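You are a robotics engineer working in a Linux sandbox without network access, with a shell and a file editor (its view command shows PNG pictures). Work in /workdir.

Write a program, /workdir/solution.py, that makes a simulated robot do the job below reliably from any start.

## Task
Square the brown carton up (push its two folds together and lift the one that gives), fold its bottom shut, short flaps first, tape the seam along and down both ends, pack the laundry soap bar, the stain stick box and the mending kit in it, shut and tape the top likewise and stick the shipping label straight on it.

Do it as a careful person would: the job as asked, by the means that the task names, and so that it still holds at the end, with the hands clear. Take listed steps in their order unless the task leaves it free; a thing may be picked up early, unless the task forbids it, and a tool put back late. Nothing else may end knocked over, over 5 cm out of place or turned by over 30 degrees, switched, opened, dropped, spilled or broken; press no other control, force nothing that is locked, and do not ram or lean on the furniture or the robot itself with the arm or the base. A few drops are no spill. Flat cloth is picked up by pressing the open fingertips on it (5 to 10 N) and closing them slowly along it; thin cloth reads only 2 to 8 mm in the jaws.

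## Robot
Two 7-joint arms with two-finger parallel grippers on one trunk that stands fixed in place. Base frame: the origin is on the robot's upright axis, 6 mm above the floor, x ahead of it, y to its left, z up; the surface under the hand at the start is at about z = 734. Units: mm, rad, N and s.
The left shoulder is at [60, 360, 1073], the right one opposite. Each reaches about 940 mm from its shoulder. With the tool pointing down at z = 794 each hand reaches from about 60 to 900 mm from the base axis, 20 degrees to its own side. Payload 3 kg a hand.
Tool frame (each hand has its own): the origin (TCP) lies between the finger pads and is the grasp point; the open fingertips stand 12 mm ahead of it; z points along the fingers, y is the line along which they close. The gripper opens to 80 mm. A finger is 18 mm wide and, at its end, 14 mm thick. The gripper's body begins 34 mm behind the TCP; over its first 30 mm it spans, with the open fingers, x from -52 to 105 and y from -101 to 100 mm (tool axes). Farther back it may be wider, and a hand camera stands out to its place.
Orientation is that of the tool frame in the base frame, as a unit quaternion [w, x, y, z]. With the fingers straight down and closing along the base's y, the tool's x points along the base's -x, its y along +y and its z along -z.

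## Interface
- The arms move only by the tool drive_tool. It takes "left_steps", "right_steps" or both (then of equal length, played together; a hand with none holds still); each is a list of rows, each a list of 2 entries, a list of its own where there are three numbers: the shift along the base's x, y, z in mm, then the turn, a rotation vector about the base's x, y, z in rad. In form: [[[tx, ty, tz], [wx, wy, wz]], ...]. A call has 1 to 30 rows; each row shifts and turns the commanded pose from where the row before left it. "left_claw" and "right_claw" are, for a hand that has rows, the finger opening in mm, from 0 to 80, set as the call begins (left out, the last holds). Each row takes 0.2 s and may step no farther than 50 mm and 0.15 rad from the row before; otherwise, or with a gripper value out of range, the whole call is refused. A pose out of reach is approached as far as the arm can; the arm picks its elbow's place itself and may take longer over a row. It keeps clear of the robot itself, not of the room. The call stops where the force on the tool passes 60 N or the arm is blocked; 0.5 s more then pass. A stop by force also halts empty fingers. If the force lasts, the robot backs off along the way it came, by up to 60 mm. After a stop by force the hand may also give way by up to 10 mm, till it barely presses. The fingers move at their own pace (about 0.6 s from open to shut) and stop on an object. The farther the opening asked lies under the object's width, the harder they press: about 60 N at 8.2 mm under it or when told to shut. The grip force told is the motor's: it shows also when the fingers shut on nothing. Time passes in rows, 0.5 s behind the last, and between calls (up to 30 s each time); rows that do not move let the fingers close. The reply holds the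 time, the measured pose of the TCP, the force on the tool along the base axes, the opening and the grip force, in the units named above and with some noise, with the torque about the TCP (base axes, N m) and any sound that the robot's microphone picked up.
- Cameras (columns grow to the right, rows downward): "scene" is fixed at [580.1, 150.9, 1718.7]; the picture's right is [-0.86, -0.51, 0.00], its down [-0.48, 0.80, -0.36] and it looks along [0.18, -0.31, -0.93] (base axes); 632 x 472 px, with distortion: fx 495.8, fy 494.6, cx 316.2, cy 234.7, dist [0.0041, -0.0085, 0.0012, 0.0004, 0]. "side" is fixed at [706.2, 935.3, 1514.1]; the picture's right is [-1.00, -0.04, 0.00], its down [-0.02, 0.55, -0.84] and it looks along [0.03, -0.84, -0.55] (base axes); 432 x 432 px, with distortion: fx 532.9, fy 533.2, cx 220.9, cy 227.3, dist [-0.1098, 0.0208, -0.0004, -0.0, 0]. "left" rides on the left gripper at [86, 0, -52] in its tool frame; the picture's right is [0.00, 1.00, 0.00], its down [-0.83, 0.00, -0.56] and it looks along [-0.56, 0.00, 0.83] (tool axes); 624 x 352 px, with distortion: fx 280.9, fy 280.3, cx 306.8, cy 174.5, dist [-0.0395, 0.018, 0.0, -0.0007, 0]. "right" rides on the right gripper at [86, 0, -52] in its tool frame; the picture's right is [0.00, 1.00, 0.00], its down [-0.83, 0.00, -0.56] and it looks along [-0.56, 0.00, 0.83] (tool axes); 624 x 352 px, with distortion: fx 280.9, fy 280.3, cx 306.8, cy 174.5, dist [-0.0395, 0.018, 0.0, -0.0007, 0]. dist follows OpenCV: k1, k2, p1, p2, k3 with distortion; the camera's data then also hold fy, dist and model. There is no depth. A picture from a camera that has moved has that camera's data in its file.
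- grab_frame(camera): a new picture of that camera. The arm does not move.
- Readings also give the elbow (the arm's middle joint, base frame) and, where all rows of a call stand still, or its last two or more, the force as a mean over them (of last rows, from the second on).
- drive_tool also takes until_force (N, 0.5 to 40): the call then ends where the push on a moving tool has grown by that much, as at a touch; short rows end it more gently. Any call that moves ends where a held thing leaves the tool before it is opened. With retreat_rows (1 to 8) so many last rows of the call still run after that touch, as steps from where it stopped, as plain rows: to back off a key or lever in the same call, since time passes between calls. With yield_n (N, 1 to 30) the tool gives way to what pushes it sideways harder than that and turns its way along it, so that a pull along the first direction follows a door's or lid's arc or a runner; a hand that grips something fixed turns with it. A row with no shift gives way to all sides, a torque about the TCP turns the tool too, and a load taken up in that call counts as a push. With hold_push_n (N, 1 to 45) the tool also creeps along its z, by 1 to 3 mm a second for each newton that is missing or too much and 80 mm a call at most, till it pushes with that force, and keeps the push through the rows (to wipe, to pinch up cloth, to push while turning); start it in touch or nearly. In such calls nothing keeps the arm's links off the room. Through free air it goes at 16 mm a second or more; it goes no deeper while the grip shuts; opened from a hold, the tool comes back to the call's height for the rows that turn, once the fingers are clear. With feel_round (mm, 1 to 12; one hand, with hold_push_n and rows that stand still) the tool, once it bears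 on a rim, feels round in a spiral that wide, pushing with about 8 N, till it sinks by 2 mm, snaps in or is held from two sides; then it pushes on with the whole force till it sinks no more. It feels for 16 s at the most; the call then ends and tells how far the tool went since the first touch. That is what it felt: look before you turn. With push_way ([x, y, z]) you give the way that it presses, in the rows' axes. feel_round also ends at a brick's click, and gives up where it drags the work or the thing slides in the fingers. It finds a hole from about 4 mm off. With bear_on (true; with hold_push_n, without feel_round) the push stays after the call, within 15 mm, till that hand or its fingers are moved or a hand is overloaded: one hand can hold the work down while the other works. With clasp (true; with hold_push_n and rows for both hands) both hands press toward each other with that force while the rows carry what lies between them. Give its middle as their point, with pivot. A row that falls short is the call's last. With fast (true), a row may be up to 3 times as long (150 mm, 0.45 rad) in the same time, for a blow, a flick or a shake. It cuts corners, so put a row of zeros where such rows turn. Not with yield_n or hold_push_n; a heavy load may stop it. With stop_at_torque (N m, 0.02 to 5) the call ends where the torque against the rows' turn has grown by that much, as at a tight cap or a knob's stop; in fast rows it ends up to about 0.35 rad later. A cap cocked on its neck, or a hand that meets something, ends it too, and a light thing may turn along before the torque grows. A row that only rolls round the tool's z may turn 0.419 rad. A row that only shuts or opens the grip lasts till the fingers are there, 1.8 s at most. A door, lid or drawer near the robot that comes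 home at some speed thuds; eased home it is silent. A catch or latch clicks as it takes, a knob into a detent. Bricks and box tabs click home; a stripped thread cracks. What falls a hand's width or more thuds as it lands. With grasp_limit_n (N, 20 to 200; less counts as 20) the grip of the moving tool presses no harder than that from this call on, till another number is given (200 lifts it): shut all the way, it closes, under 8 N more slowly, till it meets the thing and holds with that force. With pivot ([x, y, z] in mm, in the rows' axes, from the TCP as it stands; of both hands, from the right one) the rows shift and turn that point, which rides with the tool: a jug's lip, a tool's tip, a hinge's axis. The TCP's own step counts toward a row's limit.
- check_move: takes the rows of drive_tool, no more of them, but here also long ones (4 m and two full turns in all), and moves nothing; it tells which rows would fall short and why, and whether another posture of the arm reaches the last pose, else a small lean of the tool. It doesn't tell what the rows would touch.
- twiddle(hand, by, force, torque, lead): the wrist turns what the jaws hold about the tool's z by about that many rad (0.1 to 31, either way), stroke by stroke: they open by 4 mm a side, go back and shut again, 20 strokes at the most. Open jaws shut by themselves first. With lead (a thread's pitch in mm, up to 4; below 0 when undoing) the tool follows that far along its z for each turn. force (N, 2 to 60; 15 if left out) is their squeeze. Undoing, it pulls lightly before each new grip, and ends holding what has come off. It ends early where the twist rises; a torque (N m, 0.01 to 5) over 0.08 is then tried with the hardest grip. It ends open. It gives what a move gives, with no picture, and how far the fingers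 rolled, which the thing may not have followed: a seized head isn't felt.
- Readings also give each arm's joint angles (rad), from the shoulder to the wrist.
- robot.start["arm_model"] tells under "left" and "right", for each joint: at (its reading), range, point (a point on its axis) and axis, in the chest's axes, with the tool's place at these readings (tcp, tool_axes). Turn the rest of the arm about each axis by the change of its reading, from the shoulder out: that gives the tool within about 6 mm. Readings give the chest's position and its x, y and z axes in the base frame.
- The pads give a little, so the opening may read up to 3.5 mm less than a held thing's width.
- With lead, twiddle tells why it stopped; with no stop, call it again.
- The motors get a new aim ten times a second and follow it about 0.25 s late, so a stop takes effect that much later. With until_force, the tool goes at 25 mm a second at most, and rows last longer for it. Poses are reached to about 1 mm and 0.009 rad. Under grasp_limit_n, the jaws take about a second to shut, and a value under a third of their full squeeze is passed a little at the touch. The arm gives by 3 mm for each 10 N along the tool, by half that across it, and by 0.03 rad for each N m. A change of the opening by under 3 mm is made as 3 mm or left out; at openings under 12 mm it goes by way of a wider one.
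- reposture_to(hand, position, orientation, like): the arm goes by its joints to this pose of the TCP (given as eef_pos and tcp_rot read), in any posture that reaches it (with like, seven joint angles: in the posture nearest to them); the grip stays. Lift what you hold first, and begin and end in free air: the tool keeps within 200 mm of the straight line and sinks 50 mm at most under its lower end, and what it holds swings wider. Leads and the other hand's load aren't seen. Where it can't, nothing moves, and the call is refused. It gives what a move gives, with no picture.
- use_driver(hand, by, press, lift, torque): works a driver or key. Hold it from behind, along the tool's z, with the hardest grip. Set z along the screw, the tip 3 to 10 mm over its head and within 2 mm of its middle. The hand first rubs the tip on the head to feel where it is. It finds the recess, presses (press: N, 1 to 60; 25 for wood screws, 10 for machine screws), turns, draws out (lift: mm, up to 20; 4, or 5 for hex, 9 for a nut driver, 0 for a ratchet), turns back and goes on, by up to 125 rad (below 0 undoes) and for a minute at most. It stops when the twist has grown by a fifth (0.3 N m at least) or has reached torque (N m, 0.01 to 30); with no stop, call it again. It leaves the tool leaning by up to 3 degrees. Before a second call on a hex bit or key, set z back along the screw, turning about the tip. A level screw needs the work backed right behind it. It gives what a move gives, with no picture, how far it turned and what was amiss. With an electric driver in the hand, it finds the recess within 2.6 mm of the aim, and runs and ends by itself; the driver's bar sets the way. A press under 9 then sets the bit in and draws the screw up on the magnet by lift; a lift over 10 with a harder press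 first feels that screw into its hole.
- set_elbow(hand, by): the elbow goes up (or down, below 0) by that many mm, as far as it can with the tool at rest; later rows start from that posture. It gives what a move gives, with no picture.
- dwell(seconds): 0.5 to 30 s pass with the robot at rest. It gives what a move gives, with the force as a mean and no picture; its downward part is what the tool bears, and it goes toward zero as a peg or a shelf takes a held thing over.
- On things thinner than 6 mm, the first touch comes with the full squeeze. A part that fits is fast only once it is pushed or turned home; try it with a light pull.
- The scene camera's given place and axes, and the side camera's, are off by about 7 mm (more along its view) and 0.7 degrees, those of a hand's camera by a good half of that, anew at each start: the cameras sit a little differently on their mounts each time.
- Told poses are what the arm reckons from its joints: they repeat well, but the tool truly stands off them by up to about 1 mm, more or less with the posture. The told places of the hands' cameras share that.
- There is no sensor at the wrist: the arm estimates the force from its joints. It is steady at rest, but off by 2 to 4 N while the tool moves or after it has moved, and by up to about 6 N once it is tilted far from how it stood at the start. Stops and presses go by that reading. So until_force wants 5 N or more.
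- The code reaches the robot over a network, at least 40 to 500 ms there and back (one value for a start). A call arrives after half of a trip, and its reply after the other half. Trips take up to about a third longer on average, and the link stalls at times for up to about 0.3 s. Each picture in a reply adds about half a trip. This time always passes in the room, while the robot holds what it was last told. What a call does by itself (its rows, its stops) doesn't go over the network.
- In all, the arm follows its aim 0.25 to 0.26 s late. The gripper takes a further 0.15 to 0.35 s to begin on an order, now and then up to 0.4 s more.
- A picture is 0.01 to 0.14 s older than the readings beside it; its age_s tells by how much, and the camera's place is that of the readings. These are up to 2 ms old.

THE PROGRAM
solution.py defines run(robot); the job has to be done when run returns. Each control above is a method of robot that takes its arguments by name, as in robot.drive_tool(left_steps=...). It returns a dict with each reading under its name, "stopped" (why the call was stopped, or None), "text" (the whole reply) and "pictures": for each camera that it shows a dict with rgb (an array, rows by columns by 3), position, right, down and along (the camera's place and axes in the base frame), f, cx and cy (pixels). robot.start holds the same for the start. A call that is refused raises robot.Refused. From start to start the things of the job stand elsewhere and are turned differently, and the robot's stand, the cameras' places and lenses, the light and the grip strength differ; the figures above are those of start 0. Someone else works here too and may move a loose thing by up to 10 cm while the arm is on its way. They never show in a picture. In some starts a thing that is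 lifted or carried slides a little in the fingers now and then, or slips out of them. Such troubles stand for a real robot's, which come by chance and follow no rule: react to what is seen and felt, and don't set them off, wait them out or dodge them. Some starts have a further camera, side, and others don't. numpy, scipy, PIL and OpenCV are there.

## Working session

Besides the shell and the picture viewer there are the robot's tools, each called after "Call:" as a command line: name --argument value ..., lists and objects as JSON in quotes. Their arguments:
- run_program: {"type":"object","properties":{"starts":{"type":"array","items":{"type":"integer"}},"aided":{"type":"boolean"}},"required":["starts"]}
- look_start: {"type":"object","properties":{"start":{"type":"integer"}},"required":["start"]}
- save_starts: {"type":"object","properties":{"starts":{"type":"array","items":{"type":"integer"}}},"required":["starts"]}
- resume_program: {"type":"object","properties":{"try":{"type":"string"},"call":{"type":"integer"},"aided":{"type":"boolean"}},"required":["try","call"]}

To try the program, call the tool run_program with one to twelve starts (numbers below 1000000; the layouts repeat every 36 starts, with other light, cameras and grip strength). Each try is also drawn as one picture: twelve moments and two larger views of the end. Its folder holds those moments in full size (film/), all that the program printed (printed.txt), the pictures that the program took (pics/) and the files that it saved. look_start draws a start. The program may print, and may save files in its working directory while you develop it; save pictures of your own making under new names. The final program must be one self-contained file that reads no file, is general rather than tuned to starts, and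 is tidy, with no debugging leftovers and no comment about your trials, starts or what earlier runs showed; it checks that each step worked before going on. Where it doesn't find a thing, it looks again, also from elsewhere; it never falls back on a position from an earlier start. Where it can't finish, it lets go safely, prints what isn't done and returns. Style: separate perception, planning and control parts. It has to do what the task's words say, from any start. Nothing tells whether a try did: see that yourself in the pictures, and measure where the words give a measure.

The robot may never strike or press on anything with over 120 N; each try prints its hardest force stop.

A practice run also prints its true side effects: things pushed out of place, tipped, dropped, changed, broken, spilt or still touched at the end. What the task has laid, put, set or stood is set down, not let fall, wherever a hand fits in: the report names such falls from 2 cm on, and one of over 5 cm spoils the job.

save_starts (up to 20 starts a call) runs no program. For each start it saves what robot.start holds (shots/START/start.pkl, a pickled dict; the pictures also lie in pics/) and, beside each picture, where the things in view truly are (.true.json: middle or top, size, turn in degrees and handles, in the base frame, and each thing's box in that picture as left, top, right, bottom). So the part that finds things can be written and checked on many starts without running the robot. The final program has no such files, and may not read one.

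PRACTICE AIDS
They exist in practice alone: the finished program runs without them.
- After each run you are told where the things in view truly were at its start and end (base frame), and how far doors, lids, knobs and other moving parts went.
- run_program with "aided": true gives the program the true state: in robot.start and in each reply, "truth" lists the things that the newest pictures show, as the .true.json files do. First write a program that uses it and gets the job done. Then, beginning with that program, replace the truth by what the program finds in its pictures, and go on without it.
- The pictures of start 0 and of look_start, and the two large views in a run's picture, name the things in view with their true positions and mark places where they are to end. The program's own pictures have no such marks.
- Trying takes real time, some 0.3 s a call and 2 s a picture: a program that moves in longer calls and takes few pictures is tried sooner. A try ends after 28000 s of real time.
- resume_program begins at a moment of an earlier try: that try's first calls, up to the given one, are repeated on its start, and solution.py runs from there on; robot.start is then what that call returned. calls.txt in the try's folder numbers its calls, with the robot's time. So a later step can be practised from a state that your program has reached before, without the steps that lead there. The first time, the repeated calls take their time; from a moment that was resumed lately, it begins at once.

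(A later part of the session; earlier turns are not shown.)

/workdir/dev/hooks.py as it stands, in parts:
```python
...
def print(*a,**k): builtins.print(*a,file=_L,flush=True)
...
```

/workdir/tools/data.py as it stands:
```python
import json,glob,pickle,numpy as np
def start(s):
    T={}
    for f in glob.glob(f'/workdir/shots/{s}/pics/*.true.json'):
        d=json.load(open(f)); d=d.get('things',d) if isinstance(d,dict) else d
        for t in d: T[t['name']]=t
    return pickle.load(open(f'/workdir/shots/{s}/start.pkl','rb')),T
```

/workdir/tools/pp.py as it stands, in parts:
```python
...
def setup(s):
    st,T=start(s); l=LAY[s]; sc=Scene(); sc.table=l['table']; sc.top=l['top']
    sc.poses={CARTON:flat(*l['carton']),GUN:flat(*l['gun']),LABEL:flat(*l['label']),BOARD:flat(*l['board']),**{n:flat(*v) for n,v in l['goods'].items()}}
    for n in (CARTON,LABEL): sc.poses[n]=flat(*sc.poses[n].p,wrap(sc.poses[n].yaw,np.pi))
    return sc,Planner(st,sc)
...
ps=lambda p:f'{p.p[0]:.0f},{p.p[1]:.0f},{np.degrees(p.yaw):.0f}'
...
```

```bash
cd /workdir && sed -n 1,330p src/25_plan.py
```

```text
# ----------------------------------------------------------------------------
# Planning II: reach, clearance, and the choice of places and grips
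# ----------------------------------------------------------------------------

NO_LOAD = np.zeros((0, 4))

# Poses that a hand (or, with no hand, a thing) goes through; load holds balls (x, y, z, radius) that go along.
Stroke = namedtuple("Stroke", "hand poses gap load", defaults=(80, NO_LOAD))
Plan = namedtuple("Plan", "option strokes")

HAND_BALLS = np.array(
    [(0, y, -59, 22) for y in range(-80, 81, 20)] + [(0, y, -80, 30) for y in range(-72, 73, 36)]
    + [(x, y, -47, 10) for x in (-10, 10) for y in (-91, 91)]
    + [(-40, y, z, 13) for y in (-6, 6) for z in (-58, -72)]
    + [(95, 0, -69, 19), (60, 0, -82, 12), (-50, -50, -130, 18)] + [(0, 0, z, 44) for z in (-140, -175, -210, -240)], float)
GUN_BALLS = vec((39, 9, 29, 58), (100, -35, 29, 32), (135, -42, 29, 32), (-135, -18, 29, 22))
HANGING_GUN_BALLS = vec((0, 0, 160, 100), (0, 0, 230, 100))
LABEL_BALLS = vec((-20, 0, 45, 25), (20, 0, 45, 25), (-20, 0, 90, 30), (20, 0, 90, 30))


def finger_balls(gap):
    return np.array([(0, side * (gap / 2 + out), z, radius) for side in (1, -1)
                     for out, z, radius in ((7, 4, 9), (8, -9, 9.5), (12, -25, 13))])


def carried(balls, pose):
    return np.c_[pose(balls[:, :3]), balls[:, 3]]


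def edge_balls(size, bottom):
    """Points along the edges of a box whose middle lies over the origin."""
    corners = block(*[(-side / 2, side / 2) for side in size[:2]], (bottom, bottom + size[2]))
    points = np.vstack([np.linspace(a, b, int(np.linalg.norm(b - a) / 25) + 2)
                        for a, b in itertools.combinations(corners, 2) if np.count_nonzero(a - b) == 1])
    return np.c_[points, np.full(len(points), 3.)]


class Box(namedtuple("Box", "pose low high rounding", defaults=(0,))):
    def distance(self, points):
        def outside(beyond):
            return np.linalg.norm(np.maximum(beyond, 0), axis=-1) + np.minimum(beyond.max(-1), 0)

        local = self.pose.local(points)
        beyond = np.maximum(self.low - local, local - self.high)
        return outside(np.stack([outside(beyond[..., :2]) - self.rounding, beyond[..., 2]], -1))


class Scene:
    """What is known of the table and the things on it."""

    def __init__(self):
        self.table = 740.
        self.top = None
        self.poses = {}
        self.shapes = {name: [(size * (-.5, -.5, 0), size * (.5, .5, 1))] for name, size in GOODS.items()}
        self.shapes[CARTON] = [((-HALF_TUBE, RIGHT_FOLD, 0), (HALF_TUBE, LEFT_FOLD, 14))]
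        self.shapes[GUN] = [((-153, -30, 0), (0, -6, 47)), (GUN_HUB * (1, 1, 0), GUN_HUB, 54), ((50, -63, 0), (154, -18, 58))]
        self.shapes[LABEL] = [((-33, -60, 0), (85, 60, FEEDER_HEIGHT)), ((-57, -38, 70), (0, 38, 77))]

    def set_carton(self, pose, size):
        self.poses[CARTON] = pose
        self.shapes[CARTON] = [(np.multiply(size, (-.5, -.5, 0)), np.multiply(size, (.5, .5, 1)))]

    def obstacles(self, *without):
        boxes = [Box(pose, *shape) for name, pose in self.poses.items() if name not in without + (BOARD,)
                 for shape in self.shapes[name]]
        if BOARD in self.poses:
            boxes.append(Box(self.poses[BOARD] @ Pose(0 * X, turn(Y * rad(23))), (0, -240, -50), (150, 240, 310)))
        return boxes

    def in_the_open(self, point):
        """Whether a point lies over the table, and not at or behind the board."""
        x, y, _ = self.poses[BOARD].local(point) if BOARD in self.poses else -X
        return self.overhang(Pose(point), (0, 0)) < 40 and (x < 0 or abs(y) > 300)

    def overhang(self, pose, size):
        """How far a corner of that footprint reaches over the table's edge; below 0 where none does."""
        corners = pose(block((-size[0] / 2, size[0] / 2), (-size[1] / 2, size[1] / 2), [0]))
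        return -min(cv2.pointPolygonTest(self.top, (x, y), True) for x, y, _ in corners)


class Arm:
    """The kinematics of one arm, for many postures at once."""

    EASY = vec(.2, -.1, .1, 2.2, 0, 1, 0)

    def __init__(self, start, hand):
        model, chest = start["arm_model"][hand], Pose(start["chest position"], np.array(start["chest axes"]).T)
        self.zero = np.array(model["at"])
        self.low, self.high = np.array(model["range"]).T
        self.points, self.axes = chest(model["point"]), np.array([chest.R @ unit(axis) for axis in model["axis"]])
        self.tool = chest @ Pose(model["tcp"], np.array(model["tool_axes"]).T)
        self.crosses = np.array([np.cross(np.eye(3), axis) for axis in self.axes])

    def forward(self, joints):
        """The tool's places and rotations, and a point on each joint's axis with that axis."""
        rotation, shift = np.tile(np.eye(3), (len(joints), 1, 1)), np.zeros((len(joints), 3))
        points, ways = np.empty((2, len(joints), 7, 3))
        for k, cross in enumerate(self.crosses):
            points[:, k], ways[:, k] = rotation @ self.points[k] + shift, rotation @ self.axes[k]
            angle = (joints[:, k] - self.zero[k])[:, None, None]
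            rotation = rotation @ (np.eye(3) + np.sin(angle) * cross + (1 - np.cos(angle)) * (cross @ cross))
            shift = points[:, k] - rotation @ self.points[k]
        return rotation @ self.tool.p + shift, rotation @ self.tool.R, points, ways

    def solve(self, places, rotations, joints, rounds):
        """Postures for the poses, found from the given ones, and their slack; the last joint is left free."""
        middle, half = (self.low + self.high) / 2, (self.high - self.low) / 2
        for left in range(rounds, -1, -1):
            tool, rotation, points, ways = self.forward(joints)
            miss = np.c_[(places - tool) / 300, rotvec(rotations @ rotation.transpose(0, 2, 1))]
            if not left:
                break
            rates = np.concatenate([np.cross(ways, tool[:, None] - points) / 300, ways], 2)
            jacobian = rates.transpose(0, 2, 1)
            ease = .4 * ((joints - middle) / half) ** 7 * (1, 1, 1, 1, 1, 1, 0) + .03 * (joints - self.EASY) * (1, 1, 1, 0, 0, 0, 0)
            ease = -ease[..., None] * (left > 4)
            step = (ease + rates @ np.linalg.solve(jacobian @ rates + 2e-3 * np.eye(6), miss[..., None] - jacobian @ ease))[..., 0]
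            joints = joints + step / np.maximum(1, np.abs(step).max(1, keepdims=True) / .35)
            joints[:, :6] = np.clip(joints[:, :6], self.low[:6], self.high[:6])
        slack = np.minimum(joints - self.low - (0, 0, 0, .25, 0, 0, 0), self.high - joints)[:, :6].min(1)
        return joints, np.where(300 * np.linalg.norm(miss, axis=1) < 3, slack, -1)

    def roll_to(self, rotations, joints):
        """The postures with their last joint turned as near to the rotations as it can bring them."""
        _, rotation, _, ways = self.forward(joints)
        rest = Rotation.from_matrix(rotations @ rotation.transpose(0, 2, 1)).as_quat()
        return joints + np.outer(wrap(2 * np.arctan2(np.sum(rest[:, :3] * ways[:, 6], 1), rest[:, 3])), np.eye(7)[6])

    def follow(self, places, rotations):
        """Postures along each of several ways, and the least slack to a joint's limit on each."""
        postures, slack = self._follow_from(self.EASY, places, rotations)
        for twist in (1.5, -1.5):
            tight = np.flatnonzero(slack < .15)
            if len(tight):
                others, gained = self._follow_from(self.EASY + twist * np.eye(7)[4], places[tight], rotations[tight])
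                better = gained > slack[tight] + .1
                postures[tight[better]], slack[tight[better]] = others[better], gained[better]
        return postures, slack

    def _follow_from(self, seed, places, rotations):
        joints, postures, slacks = np.tile(seed, (len(places), 1)), [], []
        for k in range(places.shape[1]):
            joints, slack = self.solve(places[:, k], rotations[:, k], self.roll_to(rotations[:, k], joints), 14 if k else 30)
            postures.append(joints)
            slacks.append(slack)
        postures = np.stack(postures, 1)
        roll = postures[:, :, 6]
        off_middle = (roll.min(1) + roll.max(1) - self.low[6] - self.high[6]) / 2
        roll += (wrap(off_middle) - off_middle)[:, None]
        return postures, np.min(slacks + [roll.min(1) - self.low[6], self.high[6] - roll.max(1)], 0)

    def wrist_balls(self, joints):
        """The middles of balls, 56 mm in radius, that fill the wrist and the forearm."""
        _, _, points, ways = self.forward(joints.reshape(-1, 7))
        wrist = [points[:, 4] + off * ways[:, 5] for off in (30, -15, -55, -90)]
        forearm = [points[:, 4] + part * (points[:, 3] - points[:, 4]) for part in (.25, .5, .75, 1)]
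        return np.stack(wrist + forearm, 1).reshape(*joints.shape[:-1], -1, 3)


def stacked(ways):
    return np.array([[pose.p for pose in way] for way in ways]), np.array([[pose.R for pose in way] for way in ways])


def slants(*leans):
    """The slants of a hand that points down: none, and each of the leans toward all sides."""
    return [0 * X] + [np.tan(rad(lean)) * vec(cos(way), sin(way), 0) for lean in leans for way in range(0, 360, 45)]


def shortfall(value, wanted):
    """A cost that grows as a value falls short of what is wanted, without bound below 0."""
    return np.where(value > 0, 3 * np.maximum(1 - value / wanted, 0) ** 2, np.inf)


class Planner:
    """Chooses, among the ways of doing a step, one within reach and clear of the other things."""

    TUBE = vec(2 * HALF_TUBE, 2 * HALF_LONG, 2 * HALF_WIDE)
    STANDING = vec(2 * HALF_LONG, 2 * HALF_WIDE, OPEN_HEIGHT)

    def __init__(self, start, scene):
        self.arms = {hand: Arm(start, hand) for hand in HANDS}
        self.scene = scene

    def _room(self, centres, radii, obstacles, floor=True):
        gaps = [box.distance(centres) for box in obstacles] + [centres[..., 2] - self.scene.table + (20 if floor else 1e3)]
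        return (np.min(gaps, 0) - radii).min(-1)

    def _hand_room(self, stroke, places, rotations, obstacles, floor=True):
        """The clearance of a hand and its load at each of the poses."""
        def centres(balls):
            return places[..., None, :] + balls[:, :3] @ np.swapaxes(rotations, -1, -2)

        if stroke.hand is None:
            return self._room(centres(stroke.load), stroke.load[:, 3], obstacles, floor=False)
        light = np.r_[finger_balls(stroke.gap), stroke.load]
        return np.minimum(self._room(centres(light), light[:, 3], obstacles, floor=False),
                          self._room(centres(HAND_BALLS), HAND_BALLS[:, 3], obstacles, floor))

    def _arm_cost(self, strokes, obstacles):
        costs = np.zeros(len(strokes))
        for hand, arm in self.arms.items():
            own = [k for k, stroke in enumerate(strokes) if stroke.hand == hand]
            if own:
                postures, slack = arm.follow(*stacked([strokes[k].poses for k in own]))
                room = self._room(arm.wrist_balls(postures), 62, obstacles).min(1)
                costs[own] = shortfall(slack - .03, .4) + shortfall(room, 25)
        return costs

    def choose(self, options, strokes_of, obstacles, cost_of=lambda option: 0, room=20, least=0):
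        """The option that costs least, counting tight clearance and tight reach, as a plan; or None."""
        options = list(options)
        costs = np.array([cost_of(option) for option in options], float)
        plans = {k: strokes_of(options[k]) for k in np.flatnonzero(np.isfinite(costs))}

        def charge(batch, cost_of_strokes):
            for number in range(len(plans[batch[0]])):
                batch = [k for k in batch if np.isfinite(costs[k])]
                if batch:
                    costs[batch] += cost_of_strokes([plans[k][number] for k in batch])

        def hand_cost(strokes):
            ways = stacked([stroke.poses for stroke in strokes])
            return shortfall(self._hand_room(strokes[0], *ways, obstacles).min(1) - least, room)

        if plans:
            charge(list(plans), hand_cost)
        order, done, best = np.argsort(costs), 0, np.inf
        while done < len(order) and costs[order[done]] < best - .3:
            charge(order[done:done + 150], lambda strokes: self._arm_cost(strokes, obstacles))
            done += 150
            best = costs[order[:done]].min()
        if not np.isfinite(best):
            return None
        winner = order[np.argmin(costs[order[:done]])]
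        return Plan(options[winner], plans[winner])

    def _body_room(self, stroke, postures, obstacles):
        """The clearance of the hand, its load and the arm in each of the postures."""
        arm = self.arms[stroke.hand]
        places, rotations, _, _ = arm.forward(postures)
        low = np.r_[[(0, 0, 0, FINGERTIP)], stroke.load]
        heights = places[:, 2:] + rotations[:, 2] @ low[:, :3].T - low[:, 3] - self.scene.table
        return np.min([self._hand_room(stroke, places, rotations, obstacles), heights.min(1),
                       self._room(arm.wrist_balls(postures), 56, obstacles)], 0)

    def route(self, stroke, start, joints, obstacles):
        """A way up, across and down to the stroke's first pose, and the posture wanted before going down.

        The way across is lifted to clear the things, and bent toward the shoulder to stay within reach.
        """
        arm, goal = self.arms[stroke.hand], stroke.poses[0]
        wanted = arm.follow(*stacked([stroke.poses]))[0][0, 0]
        parts = np.r_[0, 0, np.linspace(0, 1, 13), 1, 1]
        seeds = joints + np.outer(parts, wanted - joints)
        rotations = arm.forward(seeds)[1]
        rotations[:3], rotations[-3:] = start.R, goal.R
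        lifts, bends = np.array(list(itertools.product(range(0, 401, 25), (0, 60, 140))), float).T
        line = start.p + np.outer(parts, goal.p - start.p)
        inward = np.outer(np.sqrt(4 * parts * (1 - parts)), unit((arm.points[1] - line.mean(0)) * (1, 1, 0)))
        places = line + bends[:, None, None] * inward
        places[:, 2:-2, 2] = np.maximum(places[:, 2:-2, 2], min(start.p[2], goal.p[2]) + lifts[:, None])
        places[:, [1, -2]] = (places[:, [0, -1]] + places[:, [2, -3]]) / 2
        postures, slack = arm.solve(places.reshape(-1, 3), np.tile(rotations, (len(lifts), 1, 1)), np.tile(seeds, (len(lifts), 1)), 20)
        room = self._body_room(stroke, postures, obstacles).reshape(len(lifts), -1)
        postures, slack = postures.reshape(len(lifts), -1, 7), slack.reshape(len(lifts), -1)
        sweep = np.linalg.norm((goal.p - start.p)[:2]) + 100 * np.linalg.norm(rotvec(goal.R @ start.R.T))
        needed = np.minimum(30, np.minimum(room[0, 0] + .3 * sweep * parts, room[0, -1] + .3 * sweep * (1 - parts)))
        cost = (lifts + bends) / 400 + np.maximum(needed - room, 0).max(1) / 15 + np.maximum(-room, 0).max(1)
        best = np.argmin(cost + 3 * (slack < 0).sum(1) + .3 * (slack < .1).sum(1))
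        return [Pose(p, R) for p, R in zip(places[best, 2:-2], rotations[2:-2])], postures[best, -3]

    def can_swing(self, stroke, joints, wanted, obstacles):
        """Whether the arm can go by its joints from one posture to the other without touching anything."""
        room = self._body_room(stroke, np.linspace(joints, wanted, 15), obstacles)
        return room.min() > min(25, room[0] - 3, room[-1] - 3)

    def viewpoint(self, hand, target, azimuths, pitch, distance, obstacles):
        """A stroke to where the hand's camera sees the target, or None; earlier azimuths are preferred."""
        plan = self.choose(itertools.product(range(len(azimuths)), (0, 12, -12, 24), (1, 1.2, 1.45)),
                           lambda o: [Stroke(hand, [viewing(target, azimuths[o[0]], pitch + o[1], distance * o[2])])],
                           obstacles, lambda o: o[0] / 4 + abs(o[1]) / 30 + 2 * o[2], room=50)
        return plan and plan.strokes[0]

    def table_touch(self, is_bare):
        """Where a hand can feel the table's height."""
        spots = [pose for pose in self._places([0], (200, 400), 40)
                 if self.scene.overhang(pose, (70, 70)) < 0 and is_bare(pose(block((-25, 0, 25), (-25, 0, 25), [0])))]
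        return self.choose(itertools.product(HANDS, spots), lambda o: [Stroke(o[0], [pressing(o[1].p, 0)], 14)],
                           self.scene.obstacles(), lambda o: self._distance(o[0], o[1].p) / 500, least=12)

    def dragging_carton(self, shift):
        """The press on the flat carton by which it is drawn along the table."""
        carton = self.scene.poses[CARTON]
        plan = self.choose(itertools.product(HANDS, range(-120, 61, 30)),
                           lambda o: [Stroke(o[0], [carton @ pressing(vec(0, -60, 14) + part * shift, o[1]) for part in (0, 1)], 50)],
                           self.scene.obstacles(CARTON), lambda o: abs(o[1]) / 200)
        return plan and Plan(carton @ Pose(shift), plan.strokes)

    def _squaring_strokes(self, carton, x, slide):
        stages = [raising(x, 2, slide, 16)] + [raising(x, angle, slide) for angle in (15, 33, 45, 60, 80)]
        tube = carton @ Pose(-Y * slide)
        return [Stroke("left", [carton @ stage["left"] for stage in stages] + [tube @ backing(x, 100)], 36),
                Stroke("right", [carton @ stage["right"] for stage in stages] + [tube @ racking(x, 135)])]

    def squaring(self, shifts, without=()):
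        """How far the flat carton is shifted first, where the hands push its folds, and how far it slides as it opens."""
        carton = self.scene.poses[CARTON]
        sheet, middle = vec(2 * HALF_TUBE, LEFT_FOLD - RIGHT_FOLD, 0), Pose(Y * (LEFT_FOLD + RIGHT_FOLD) / 2)

        def strokes_of(option):
            shift, x, slide = option
            tube = carton @ Pose(shift - Y * slide)
            return ([Stroke(None, [carton @ Pose(part * shift) @ middle for part in (.5, 1)], load=edge_balls(sheet - (10, 10, 0), 10))]
                    + self._squaring_strokes(carton @ Pose(shift), x, slide)
                    + self._tumble_strokes(tube, tube, self.TUBE, *self.TUBE_GRIPS[0]))

        def cost_of(option):
            shift, x, slide = option
            pose = carton @ Pose(shift)
            shifting = 1 + np.linalg.norm(shift) / 150 + shortfall(80 - self.scene.overhang(pose @ middle, sheet), 50)
            return abs(x) / 40 + slide / 150 + (shifting if shift.any() else 0)

        return self.choose(itertools.product(shifts, (0, -12, 12), (100, 130, 160)), strokes_of,
                           self.scene.obstacles(CARTON, *without), cost_of, room=10, least=5)

    def making_room(self):
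        """The fewest loose things that have to be moved aside for squaring, and the plan for squaring then."""
```

```bash
cd /workdir && cat tools/pp.py && cat build
```

```text
import sys,time; sys.path[:0]=['/workdir/tools']
from data import *
for f in ('00_head','10_vision','20_poses','25_plan'): exec(open(f'/workdir/src/{f}.py').read())
np.set_printoptions(precision=2,suppress=True,linewidth=170)
import os; WHY=int(os.environ.get('WHY',0)); exec(open('/workdir/dev/why.py').read())
LAY=pickle.load(open('/workdir/dev/layouts.pkl','rb'))
def setup(s):
    st,T=start(s); l=LAY[s]; sc=Scene(); sc.table=l['table']; sc.top=l['top']
    sc.poses={CARTON:flat(*l['carton']),GUN:flat(*l['gun']),LABEL:flat(*l['label']),BOARD:flat(*l['board']),**{n:flat(*v) for n,v in l['goods'].items()}}
    for n in (CARTON,LABEL): sc.poses[n]=flat(*sc.poses[n].p,wrap(sc.poses[n].yaw,np.pi))
    return sc,Planner(st,sc)
def rate(P,plan,obs):
    if plan is None: return 'NONE'
    sl=[];ro=[]
    for s in plan.strokes:
        p,R=stacked([s.poses]); ro.append(P._hand_room(s,p,R,obs).min())
        if s.hand: q,m=P.arms[s.hand].follow(p,R); sl.append(m[0]); ro.append(P._room(P.arms[s.hand].wrist_balls(q),56,obs).min())
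    return '' if min(sl)>.24 and min(ro)>9 else f'[{min(sl):.2f} {min(ro):.0f}]'.replace('0.','.')
ps=lambda p:f'{p.p[0]:.0f},{p.p[1]:.0f},{np.degrees(p.yaw):.0f}'
def test(s):
    sc,P=setup(s); o=[f'{s:2d}']; t0=time.time(); ob=lambda *a: sc.obstacles(CARTON,*a)
    try:
        wo,q=P.making_room(); o+=['sq',str(q.option[0][:2]),str(q.option[1:]),*[w[:4].upper() for w in wo],rate(P,q,ob(*wo))]
        for n in wo:
            if n==GUN: sc.poses[n]=P.gun_aside(q.strokes).option
            else: sc.poses[n]=P.dragging_aside(n,q.strokes).option
        if q.option[0].any(): d=P.dragging_carton(q.option[0]); o+=['d'+d.strokes[0].hand[0],rate(P,d,ob())]
        c=sc.poses[CARTON]; sc.set_carton(c@Pose(q.option[0]-Y*(q.option[2]-10)),P.TUBE)
        q=P.standing_up(); o+=['up',rate(P,q,ob())]; sc.set_carton(q.option[0]@flat(0,0,0,np.pi/2),P.STANDING)
        q=P.taping_place(OPEN_HEIGHT); o+=['T',rate(P,q,ob())]; T=q.option; o+=[ps(T)]
        q=P.turning(T,OPEN_HEIGHT); o+=['t',rate(P,q,ob())]; sc.set_carton(T,P.STANDING)
        q=P.gun_grip(); o+=['g',rate(P,q,sc.obstacles(GUN)),f'{np.degrees(np.arcsin(q.option.R[0,2])):.0f}']
        q=P.flipping(0); o+=['f',rate(P,q,ob())]; sc.set_carton(q.option[0],P.STANDING[::-1])
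        q=P.flipping(1,q.option[1]); o+=[rate(P,q,ob())]; sc.set_carton(q.option[0],P.STANDING)
        q=P.packing_place(); o+=['P',rate(P,q,ob())]; T,h=q.option; o+=[h[0].upper()]
        q=P.turning(T,SHUT_HEIGHT); o+=['t',rate(P,q,ob())]; sc.set_carton(T,P.STANDING)
        left=list(GOODS)
        while left:
            c=[n for n in left if n!=KIT or len(left)==1]
            n=next((n for n in c if P.good_grip(h,n)),None)
            if n: o+=[n[:1]+rate(P,P.good_grip(h,n),sc.obstacles(n))]
            else:
                n=c[0]; q=P.dragging_free(h,n); o+=[n[:1]+'DRAG'+rate(P,q,sc.obstacles(n))]
            left.remove(n); del sc.poses[n]
        q=P.taping_place(SHUT_HEIGHT); o+=['T',rate(P,q,ob())]; T=q.option
        q=P.turning(T,SHUT_HEIGHT); o+=['t',rate(P,q,ob())]; sc.set_carton(T,P.STANDING)
        q=P.labelling(); o+=['L',rate(P,q,ob(LABEL))]; o+=[str(q.option)]; q=P.smoothing(P.label_spot()); o+=['s',q.option[0][0],rate(P,q,ob())]
    except (AttributeError,Failure) as e: o+=['!!',str(e)[:30]]
    return ' '.join(x for x in o if x)+f' {time.time()-t0:.0f}s'
if __name__=='__main__':
    from multiprocessing import Pool
    with Pool(1 if WHY else 2) as p:
        for l in p.imap(test,[int(a) for a in sys.argv[1:]] or range(36)): print(l,flush=True)
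#!/usr/bin/env python3
"""build [final] [last=N] [from=RUNPREFIX:STEP] [extra=file]"""
import sys,glob,pickle
a=dict(x.split('=') if '=' in x else (x,1) for x in sys.argv[1:])
s=''.join(open(f).read() for f in sorted(glob.glob('/workdir/src/*.py')))
if 'final' not in a:
    R=None
    if 'from' in a:
        r,k=a['from'].split(':'); d=glob.glob(f'/workdir/runs/{r}')+glob.glob(f'/workdir/runs/{r}*'); R=pickle.load(open(f'{d[0]}/state{k}.pkl','rb')); print('resume',d[0].split('/')[-1],'call',R['call'])
    s+=f"\n\narray=np.array\nRESUME={R!r}\nLAST={a.get('last',99)}\nWHY=0\nTRACE={open('/workdir/dev/trace.txt').read().split()!r}\n"
    s+=f"WATCH={a.get('watch')!r}\n"
    if 'extra' in a: s+=open(a['extra']).read()
    s+=open('/workdir/dev/hooks.py').read()
compile(s,'solution.py','exec'); open('/workdir/solution.py','w').write(s)
```

```bash
cd /workdir && sed -n 330,621p src/25_plan.py
```

```text
        """The fewest loose things that have to be moved aside for squaring, and the plan for squaring then."""
        shifts = [vec(x, y, 0) for x in range(-120, 41, 20) for y in range(-60, 21, 10)]
        for count in range(5):
            for without in itertools.combinations((GUN, *GOODS), count):
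                plan = self.squaring(shifts, without)
                if plan:
                    return without, plan
        raise Failure("there is no room to square the carton")

    def room_left_by(self, name, pose, strokes):
        """The clearance that a thing at that pose leaves to the strokes."""
        boxes = [Box(pose, *shape) for shape in self.scene.shapes[name]]
        return min(self._hand_room(stroke, *stacked([stroke.poses]), boxes, floor=False).min() for stroke in strokes)

    def _places(self, yaws, reach=(120, 150), pitch=30):
        """Poses on the table round the carton's present place."""
        x, y, _ = self.scene.poses[CARTON].p
        return [flat(x + dx, y + dy, self.scene.table, rad(yaw)) for dx in np.arange(-reach[0], reach[0] + 1, pitch)
                for dy in np.arange(-reach[1], reach[1] + 1, pitch) for yaw in yaws]

    def _place_cost(self, pose, size):
        return (shortfall(22 - self.scene.overhang(pose, size), 35)
                + np.linalg.norm(pose.p - self.scene.poses[CARTON].p) / 600)

    def _footprint(self, *poses):
        return Stroke(None, poses, load=edge_balls(self.STANDING * (1, 1, 0), 20))

    def _distance(self, hand, point):
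        return np.linalg.norm((point - self.arms[hand].points[1])[:2])

    def short_flap_facing(self, hand, pose):
        """A hand that has far to reach turns its camera away, so as to lean toward the robot."""
        return -1 if self._distance(hand, pose(X * SIDE[hand] * 130)) > 690 else 1

    def _short_flap_strokes(self, pose, height):
        return [Stroke(hand, [pose @ on_short_flap(hand, self.short_flap_facing(hand, pose), height, angle)
                              for angle in (-20, 90, 165)]) for hand in HANDS]

    def _tumble_strokes(self, start, goal, size, way, contact, roll):
        middles = tumbling(start, goal, size, way, 0)[::2]
        grip = Pose(contact, turn(Y * rad(roll)))
        return [Stroke(None, middles[1:], load=edge_balls(size, -size[2] / 2))] + [
            Stroke(hand, [middle @ grip @ clasping(hand, size[1] / 2 + off)
                          for middle, off in zip(middles[:1] + middles + middles[-1:], (20, 0, 0, 0, 0, 20))], 30)
            for hand in HANDS]

    TUBE_GRIPS = [(1, vec(-22, 0, 50), -45), (1, vec(-25, 0, 55), -75)]

    def standing_up(self):
        """How the tube is clasped by its end walls and where it is stood, bottom up."""
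        tube = self.scene.poses[CARTON]

        def strokes_of(option):
            return (self._tumble_strokes(tube, option[0], self.TUBE, *option[1:])
                    + self._short_flap_strokes(option[0] @ flat(0, 0, 0, np.pi / 2), OPEN_HEIGHT))

        goals = self._places((-10, 0, 15, 30), (80, 80), 40) + [tube]
        return self.choose([(goal, *grip) for goal in goals for grip in self.TUBE_GRIPS], strokes_of, self.scene.obstacles(CARTON),
                           lambda o: self._place_cost(o[0], self.TUBE[::-1]) + abs(o[0].yaw))

    FLIP_CONTACTS = (vec(-35, 0, 55), vec(-40, 0, 40))

    def flipping(self, half, way=None):
        """One of the two quarter turns, clasped by the long walls, that turn the carton over."""
        start, size = self.scene.poses[CARTON], self.STANDING[::-1] if half else self.STANDING
        goals = self._places((-10, 0, 10), (60, 30)) + [start]
        options = [(goal, sense, self.FLIP_CONTACTS[half] * (sense, 1, 1), roll - 45 * sense)
                   for goal in goals for sense in ([way] if way else (1, -1)) for roll in (-45, -20, 0)]
        return self.choose(options, lambda o: self._tumble_strokes(start, o[0], size, *o[1:]),
                           self.scene.obstacles(CARTON), lambda o: self._place_cost(o[0], size[::-1]))

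    def tape_stroke(self, carton, height, hold):
        way = TAPE_APPROACH + TAPE_UP[-1:] + TAPE_ALONG + TAPE_DOWN[-1:] + TAPE_LEAVE
        poses = [(carton + Z * height) @ gun_at(*station) @ hold for station in way]
        return Stroke("right", poses, 22, carried(GUN_BALLS, hold.inverse()))

    def gun_grip(self):
        """How the gun is held; the plan's option is the hand's pose in the gun's frame."""
        gun = self.scene.poses[GUN]
        holds = {holding_gun(back, lean): lean / 25 for back, lean in ((0, 0), (0, 7), (0, 13), (22, 22), (26, 32))}
        return self.choose(holds, lambda hold: [Stroke("right", [gun @ hold + Z * up for up in (90, 0, 150)], 56)],
                           self.scene.obstacles(GUN), holds.get)

    def gun_flipping(self):
        """How and where a gun that lies plate up is turned over."""
        gun = self.scene.poses[GUN]
        places = [flat(x, y, self.scene.table, rad(yaw)) for x in range(540, 721, 45) for y in range(-640, -399, 40) for yaw in (-40, 0, 40)]

        def strokes_of(option):
            ways = gun_flip(gun, *option)
            return [Stroke(None, option[:1], load=GUN_BALLS), Stroke("right", ways[0][::2] + ways[1][::3], 56)]

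        def cost_of(option):
            return abs(option[0].yaw) + abs(option[2]) / 30 + shortfall(-self.scene.overhang(option[0], (310, 130)), 40)

        return self.choose(itertools.product(places, (1, -1), (0, 25, -25)), strokes_of, self.scene.obstacles(GUN), cost_of, room=50)

    def gun_aside(self, strokes):
        """Where the gun can lie, within reach, without hindering the strokes."""
        gun, hold = self.scene.poses[GUN], self.gun_grip_apart()[0]
        places = [flat(*gun.p + (x, y, 0), yaw) for x in range(-100, 41, 20) for y in range(-260, -19, 20) for yaw in (0, gun.yaw)]

        def cost_of(place):
            return (np.linalg.norm(place.p - gun.p) / 200 + shortfall(self.room_left_by(GUN, place, strokes) - 10, 25)
                    + shortfall(-self.scene.overhang(place, (180, 120)), 20))

        return self.choose(places, lambda place: [Stroke("right", [place @ hold], 56, carried(GUN_BALLS, hold.inverse()))],
                           self.scene.obstacles(GUN), cost_of)

    def taping_place(self, height):
        """Where the carton stands, seam toward the robot, to have its long flaps shut and taped."""
        hold, grip = self.gun_grip_apart()

        def strokes_of(pose):
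            strokes = [self._footprint(pose), self.tape_stroke(pose, height, hold),
                       Stroke("left", [pose @ straddling(height), pose @ steadying("left", height)])]
            strokes += [Stroke(hand, [pose @ on_long_flap(hand, height, angle) for angle in (-20, 95)], 60) for hand in HANDS]
            if height == OPEN_HEIGHT:
                return strokes + self._tumble_strokes(pose, flat(*pose.p, 0), self.STANDING, 1, self.FLIP_CONTACTS[0], -65)[1:]
            return strokes + [Stroke("left", [(pose + Z * height) @ step for step in laying(0)[::6]], 0)]

        def cost_of(pose):
            return self._place_cost(pose, self.STANDING) + shortfall(self._room_beside(pose, height + 50, grip), 20)

        return self.choose(self._places((-10, 0, 10, 20, 30, 40)), strokes_of, self.scene.obstacles(CARTON), cost_of)

    def gun_grip_apart(self):
        carton = self.scene.poses.pop(CARTON)
        plan = self.gun_grip()
        self.scene.poses[CARTON] = carton
        if plan is None:
            raise Failure("the tape gun is out of reach")
        return plan.option, plan.strokes[0]

    def _room_beside(self, carton, height, stroke):
        box = Box(carton, (-HALF_LONG, -HALF_WIDE, 0), (HALF_LONG, HALF_WIDE, height))
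        return self._hand_room(stroke, *stacked([stroke.poses]), [box]).min()

    def packing_place(self):
        """Where the open carton stands to be packed and have its short flaps folded, and which hand packs."""
        goods = [self.scene.poses[name].p + 20 * Z for name in GOODS if name in self.scene.poses]

        def strokes_of(option):
            pose, hand = option
            return ([self._footprint(pose)] + self._short_flap_strokes(pose, SHUT_HEIGHT)
                    + [Stroke(hand, [pose @ step for count in (0, 1) for step in stowing(STICK, count, hand)[::5]], 50)])

        def cost_of(option):
            pose, hand = option
            box = Box(pose, -self.STANDING * (.5, .5, 0), self.STANDING * (.5, .5, 1))
            return (self._place_cost(pose, self.STANDING) + abs(pose.yaw - np.pi / 2) / 2
                    + shortfall(770 - self._distance(hand, pose.p), 10) + shortfall(960 - self._distance("left", pose.p), 10)
                    + sum(shortfall(box.distance(good), 170) + max(self._distance(hand, good) - 790, 0) / 150
                          + max(110 - box.distance(good + 150 * unit(self.arms[hand].points[1] - good)), 0) / 100 for good in goods))

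        return self.choose(itertools.product(self._places((75, 90, 105, 120)), HANDS), strokes_of, self.scene.obstacles(CARTON), cost_of)

    def turning(self, goal, height):
        """How the carton, pinched by a long flap, is slid and turned to the goal."""
        start, obstacles = self.scene.poses[CARTON], self.scene.obstacles(CARTON)
        nearer = wrap(goal.yaw - start.yaw, np.pi)

        def way_of(via, angle):
            turned = [flat(*via.p, start.yaw + part * angle) for part in np.linspace(0, 1, 9)]
            return [start] + turned + [Pose(goal.p, turned[-1].R)]

        def strokes_of(option):
            way, hand, side, facing = option
            return [Stroke(hand, [pose @ pinching_flap(side, facing, height) for pose in way], 50)]

        def cost_of(way):
            detour = np.linalg.norm(way[1].p - start.p) + np.linalg.norm(way[1].p - goal.p)
            return detour / 400 + shortfall(60 - max(self.scene.overhang(pose, self.STANDING) for pose in way[1::2]), 60)

        for angle in (nearer, nearer - np.copysign(np.pi, nearer)):
            ways = [way_of(via, angle) for via in self._places([0], (100, 140), 20)]
            plan = self.choose(ways, lambda way: [self._footprint(*way[1:-1])], obstacles, cost_of)
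            for hand in ("right", "left") if plan else ():
                pinch = self.choose(itertools.product([plan.option], [hand], (1, -1), (1, -1)), strokes_of, obstacles)
                if pinch:
                    return pinch
        return None

    # How a good is gripped: from which end, at what lean of the hand, and with how much play in the jaws.
    GRIPS = {name: [(end, lean, play) for lean in leans for end in (0, np.pi) for play in (20, 12)]
             for name, leans in ((SOAP, (20, 12, 4)), (STICK, (20,)), (KIT, (20, 12, 6)))}

    def _grip_stroke(self, hand, name, pose, end, lean, play):
        pose = pose @ flat(0, 0, 0, end)
        way = [eyeing_good(name)] + [holding_good(name, lean) + Z * up for up in (40, 0)]
        return Stroke(hand, [pose @ step for step in way], GOODS[name][1] + play)

    def good_grip(self, hand, name):
        return self.choose(self.GRIPS[name], lambda o: [self._grip_stroke(hand, name, self.scene.poses[name], *o)],
                           self.scene.obstacles(name), lambda o: -o[1] / 15 - o[2] / 20, room=10, least=4)

    def toppling(self, name):
        """How a thing that stands on a narrow face is pushed over, if possible onto its usual one."""
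        pose = self.scene.poses[name]
        middle = pose(*GUN_HUB[:2], GUN_GRASP[2]) if name == GUN else pose(Z * GOODS[name] / 2)
        top = middle + .66 * Z * (middle[2] - self.scene.table)
        obstacles = self.scene.obstacles(name)
        costs = {side: (name == GUN and side < 0) + max(50 - self._room(middle - 75 * side * pose.R.T[2:], 0, obstacles, False), 0) / 15
                 for side in (1, -1)}

        def strokes_of(option):
            side, hand, yaw, slant = option
            return [Stroke(hand, toppling(top, -side * pose.R[:, 2], yaw, slant), 14)]

        return self.choose(itertools.product(costs, HANDS, range(-90, 91, 30), slants(20, 40)), strokes_of, obstacles,
                           lambda o: costs[o[0]] + np.linalg.norm(o[3]))

    def dragging_free(self, packer, name):
        """How a good that the packing hand cannot take is drawn to where it can."""
        return self._dragging(name, self.GRIPS[name][::2], lambda pose, grip: [self._grip_stroke(packer, name, pose, *grip)],
                              lambda pose, grip: -grip[1] / 30)

    def dragging_gun(self):
        """How a gun that cannot be taken where it has fallen is drawn to where both ends of its handle can."""
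        def strokes_there(gun, _):
            ends = [Pose(gun(GUN_GRASP + X * x), turn(Z * gun.yaw) @ DOWN) for x in (25, -120)]
            return [Stroke("right", [end + shift for end in ends for shift in (25 * end.R[:, 1], -25 * end.R[:, 1])])]

        return self._dragging(GUN, [None], strokes_there, lambda gun, _: abs(gun.yaw) / 2)

    def dragging_aside(self, name, strokes):
        """How a good is drawn out of the way of the strokes."""
        return self._dragging(name, [None], lambda pose, _: [],
                              lambda pose, _: shortfall(self.room_left_by(name, pose, strokes) - 12, 10))

    def _dragging(self, name, variants, strokes_there, cost_there):
        """The thing is drawn straight if that will do, else turned on its way; at last it may nudge the goods along."""
        pose = self.scene.poses[name]
        if name == GUN:
            size, outline, spots = vec(200, 120, 56), GUN_BALLS - (0, 0, 0, 18), block([20], (-5, -28, 35), [0])
        else:
            size, outline, spots = GOODS[name], edge_balls(GOODS[name] * (1, 1, 0), 10), block((0, -24, 24), [0], [0])

        def strokes_of(option):
            goal, variant = option
            return [Stroke(None, [pose.toward(goal, part) for part in np.linspace(.2, 1, 5)], load=outline)] + strokes_there(goal, variant)

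        def cost_of(option):
            goal, variant = option
            return np.linalg.norm(goal.p - pose.p) / 80 + cost_there(goal, variant) + shortfall(-self.scene.overhang(goal, size), 15)

        def press_of(option):
            hand, yaw, slant, spot = option
            press = pose.inverse() @ pressing(vec(*pose(spot)[:2], self.scene.table + size[2]), yaw, slant)
            return [Stroke(hand, [pose.toward(plan.option[0], part) @ press for part in (0, .5, 1)], 14)]

        def press_cost(option):
            _, yaw, slant, spot = option
            return abs(yaw) / 300 + 1.3 * slant.any() + np.linalg.norm(spot - spots[0]) / 30

        places = [pose.p + length * vec(cos(way), sin(way), 0) for length in range(30, 271, 30) for way in range(0, 360, 15)]
        presses = list(itertools.product(HANDS, range(-180, 180, 20), slants(13), spots))
        for without, turns in itertools.product(([name], [name, *GOODS]), ([0], [-.7, .7])):
            goals = [Pose(place, turn(Z * angle) @ pose.R) for place in places for angle in turns]
            obstacles = self.scene.obstacles(*without)
            plan = self.choose(itertools.product(goals, variants), strokes_of, obstacles, cost_of, room=18)
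            press = plan and self.choose(presses, press_of, obstacles, press_cost)
            if press:
                return Plan(plan.option[0], press.strokes)
        return None

    def label_spot(self):
        return self.scene.poses[CARTON] @ Pose((0, 44, SHUT_HEIGHT))

    def labelling(self):
        """How far the left hand is swung aside as it peels and lays the label."""
        def strokes_of(swing):
            return [Stroke("left", [self.scene.poses[LABEL] @ pose for pose in peeling(swing)]
                           + [self.label_spot() @ pose for pose in laying(swing)], 24)]

        return self.choose(range(-45, 46, 15), strokes_of, self.scene.obstacles(CARTON, LABEL), lambda swing: abs(swing) / 60)

    def steadying_beside(self, obstacles):
        """Where the right hand holds the shut carton down while the left one is over it."""
        top = self.scene.poses[CARTON] + Z * SHUT_HEIGHT
        return self.choose(itertools.product(range(20, 101, 40), (30, 45, 60)),
                           lambda o: [Stroke("right", [top @ (steadying("right", up, o[1]) + o[0] * X) for up in (40, 0)])],
                           obstacles, room=60)

    def smoothing(self, label):
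        """Which hand presses the laid label down, piece by piece."""
        def strokes_of(option):
            hand, lean = option
            slant = sin(lean) * unit(-label.local(self.arms[hand].points[1]) * (1, 1, 0))
            return [Stroke(hand, [label @ pressing(X * x, 0, slant) for x in (38, 0, -25, -45)], 24)]

        return self.choose(itertools.product(HANDS, (0, 15)), strokes_of, self.scene.obstacles(CARTON), lambda o: o[1] / 15)
```

```bash
cd /workdir && time ./py tools/pp.py 2>&1 | cut -c1-200
```

```text
 0 sq [-40. -20.] (0, 130) dr up T 694,-213,-10 t g 0 f P R t l sDRAG mDRAG T t L 30 s r 13s
 1 sq [ 20. -60.] (-12, 100) TAPE dl up T 655,-144,0 t g 0 f P R t l s mDRAG T t L 30 s l 15s
 2 sq [-80. -10.] (0, 100) dl up T 563,-300,10 t g 0 f P R t s l mDRAG T t L 15 s l 12s
 3 sq [-40. -10.] (-12, 130) dr up T [.15 17] 696,-124,-10 t g 32 f P R t s l[.11 10] mDRAG T [.12 126] t L 0 s r 12s
 4 sq [-20. -40.] (0, 100) dr up T [.22 43] 590,-313,0 t g 0 f P R t s l mDRAG T t L 15 s r 12s
 5 sq [-20. -10.] (0, 100) dr up T 692,-208,-10 t g 0 f P R t s l mDRAG T t L 0 s r 13s
 6 sq [-60. -50.] (0, 100) dr up T 685,-145,-10 t g 0 f P R t l[.16 28] sDRAG mDRAG T t L 15 s r 15s
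 7 sq [-20.  20.] (0, 160) [.52 8] dr up [.73 4] T 557,-277,10 t g 0 f P R t s l m T t L 0 s l 9s
 8 sq [-80. -10.] (0, 100) dl up T 589,-203,10 t g 0 f P R t s l mDRAG T t L 15 s r 12s
 9 sq [-120.   20.] (-12, 100) LAUN dr up T 650,-177,0 t g 0 f P R t sDRAG[.87 1] l mDRAG T t L 15 s r 22s
10 sq [-40. -20.] (0, 100) dr up T [.24 20] 647,-189,0 t g 0 f P R t sDRAG lDRAG m T t L 0 s r 13s
11 sq [-40. -30.] (0, 160) dl up [.74 5] T 697,-135,-10 t g 0 f P R t s l mDRAG T t L 15 s l 12s
12 sq [-20. -10.] (0, 130) dl up T 601,-322,0 t g 0 f P R t s[.62 8] l mDRAG T t L 30 s r 12s
13 sq [0. 0.] (0, 100) up T [.23 35] 632,-239,0 t g 0 f P R t s l mDRAG T t L 0 s r 13s
14 sq [-120.    0.] (0, 100) dr up T [.22 32] 593,-310,0 t g 0 f P R t s l mDRAG T t L 0 s r 12s
15 sq [-40. -10.] (-12, 130) dr up T 700,-187,-10 t g 0 f P R t s l[.80 8] mDRAG T t L 15 s r 10s
16 sq [-80. -10.] (-12, 100) dr up T 698,-168,-10 t g 0 f P R t l sDRAG mDRAG T t L 0 s l 12s
17 sq [-120.  -40.] (0, 130) dr up T 592,-214,10 t g 0 f P R t s l mDRAG T t L 0 s r 13s
18 sq [0. 0.] (0, 130) up T [.23 57] 617,-273,0 t g 0 f P R t s l mDRAG T t L 0 s r 12s
19 sq [-100.  -50.] (0, 100) dr up T 707,-191,-10 t g 0 f P R t l sDRAG mDRAG T t L 15 s r 13s
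20 sq [-40. -60.] (0, 100) dr up T 556,-315,10 t g 0 f P R t s[.78 5] l mDRAG T t L 15 s l 11s
21 sq [  0. -60.] (0, 100) dr up T 545,-310,10 t g 0 f P R t s[.88 7] l mDRAG T t L 0 s r 11s
22 sq [-20. -30.] (0, 100) dl up T 546,-327,10 t g 0 f P R t s[.82 4] l mDRAG T t L 0 s l 11s
23 sq [-40. -50.] (0, 100) dr up T [.08 20] 714,-81,-10 t g 0 f P R t sDRAG[.97 1] lDRAG mDRAG T NONE !! 'NoneType' object has no attri 14s
24 sq [0. 0.] (0, 160) up T 593,-325,0 t g 0 f P R t s l mDRAG T t L 0 s r 9s
25 sq [ 40. -40.] (0, 100) TAPE dl up T 651,-59,0 t g 0 f P L t s[.41 9] l m T t L 0 s l 12s
26 sq [0. 0.] (0, 100) up T 658,-38,0 t g 0 f P L t s l mDRAG T t L 15 s l 10s
27 sq [-40. -30.] (0, 100) dr up T 693,-203,-10 t g 0 f P R t l sDRAG mDRAG T t L 0 s r 12s
28 sq [-40. -40.] (0, 100) dr up T [.23 26] 643,-199,0 t g 0 f P R t l sDRAG mDRAG T t L 15 s r 13s
29 sq [-40. -30.] (0, 100) dr up T [.24 55] 616,-278,0 t g 0 f P R t s l mDRAG T t L 0 s r 12s
30 sq [-40. -10.] (0, 100) dr up T 698,-161,-10 t g 0 f P R t s[.13 27] lDRAG[.45 3] mDRAG T t L 0 s r 17s
31 sq [-60.   0.] (0, 100) dr up T 522,-324,10 t g 0 f P R t s l mDRAG T [.33 7] t L 0 s r 10s
32 sq [-40.  20.] (12, 100) dr up T 698,-166,-10 t g 0 f P R t l[.21 33] sDRAG mDRAG T t L 0 s r 13s
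33 sq [ 20. -20.] (0, 130) dr up T 594,-326,0 t g 0 f P R t s l mDRAG T t L 0 s r 9s
34 sq [-100.  -30.] (12, 160) dl up [.57 7] T 706,-182,-10 t g 0 f P R t s[.62 8] l mDRAG T t L 0 s r 11s
35 sq [-60. -40.] (0, 100) dr up T 705,-200,-10 t g 0 f P R t s l mDRAG T t L 0 s r 12s
real	3m44.486s
user	7m20.213s
sys	0m2.365s
```

```bash
cd /workdir && cat > /tmp/t23.py <<'E'
import sys; sys.argv=['x']
exec(open('/workdir/tools/pp.py').read().split("if __name__")[0])
for s in (23,3,13):
    sc,P=setup(s)
    print(s,{k[:5]:ps(v) for k,v in sc.poses.items()}); print(sc.top.reshape(-1,2).round())
E
./py /tmp/t23.py; cat dev/why.py | head -40; ls shots | head -50 | tr '\n' ' '
```

```text
23 {'carto': '722,-30,1', 'tape ': '871,-404,-10', 'shipp': '902,270,0', 'instr': '1060,-104,4', 'laund': '685,180,99', 'stain': '727,282,25', 'mendi': '770,171,-107'}
[[ 540.  500.]
 [ 620. -800.]
 [1200. -800.]
 [1200.  500.]]
3 {'carto': '733,-156,-3', 'tape ': '894,-549,39', 'shipp': '920,140,20', 'instr': '1076,-200,9', 'laund': '771,35,-1', 'stain': '643,35,3', 'mendi': '716,131,-55'}
[[1298. -388.]
 [1290.  180.]
 [1278.  396.]
 [1262.  572.]
 [1250.  576.]
 [1218.  576.]
 [ 578.  508.]
 [ 518.  500.]
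 [ 518.  440.]
 [ 638. -840.]
 [ 642. -876.]
 [ 646. -892.]
 [ 914. -900.]
 [1030. -900.]
 [1298. -776.]]
13 {'carto': '670,-179,-5', 'tape ': '656,-619,5', 'shipp': '820,65,-5', 'instr': '966,-220,-7', 'laund': '606,26,-5', 'stain': '612,106,-5', 'mendi': '717,93,-95'}
[[1274.  452.]
 [1234.  456.]
 [ 614.  500.]
 [ 534.  500.]
 [ 526.  488.]
 [ 490.   16.]
 [ 438. -704.]
 [ 434. -764.]
 [ 434. -800.]
 [ 454. -816.]
 [ 546. -888.]
 [ 562. -900.]
 [1038. -900.]
 [1190. -680.]
 [1194. -644.]
 [1262.    4.]
 [1274.  372.]]
_choose=Planner.choose
def choose_why(self,options,strokes_of,obstacles,cost_of=lambda o:0,**kw):
    options=list(options); r=_choose(self,options,strokes_of,obstacles,cost_of,**kw)
    if (r is None and WHY) or WHY>1:
        import sys
        ok=[o for o in options if np.isfinite(cost_of(o))] if r is None else [r.option]
        print('   WHY',sys._getframe(1).f_code.co_name,len(ok),'of',len(options))
        if ok:
            ok=ok[::max(1,len(ok)//300)]; S=[strokes_of(o) for o in ok]; cols=[]; Q=[]
            for same in zip(*S):
                s=same[0]; p,R=stacked([x.poses for x in same]); ro=self._hand_room(s,p,R,obstacles); m=np.ones(len(p)); w=np.full(ro.shape,99.); q=None
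                if s.hand: q,m=self.arms[s.hand].follow(p,R); w=self._room(self.arms[s.hand].wrist_balls(q),56,obstacles)
                cols.append((ro,m,w,q,s.hand))
            k=np.argmax(np.min([np.minimum(np.minimum(c[0].min(1),c[2].min(1))/20,c[1]/.4) for c in cols],0))
            for ro,m,w,q,h in cols:
                t=''
                if h:
                    a=self.arms[h]; sl=np.minimum(q[k]-a.low-(0,0,0,.25,0,0,0),a.high-q[k]); i,j=np.unravel_index(sl.argmin(),sl.shape); t=f'slack {m[k]:.2f} pose{i} j{j+1} q={np.round(q[k,i],2)} wrist {w[k].min():.0f}@{w[k].argmin()}'
                print(f'      {h} room {ro[k].min():.0f}@{ro[k].argmin()}',t)
    return r
Planner.choose=choose_why
0 1 10 11 12 13 14 15 16 17 18 19 2 20 21 22 23 24 25 26 27 28 29 3 30 31 32 33 34 35 4 5 6 7 8 9 
```

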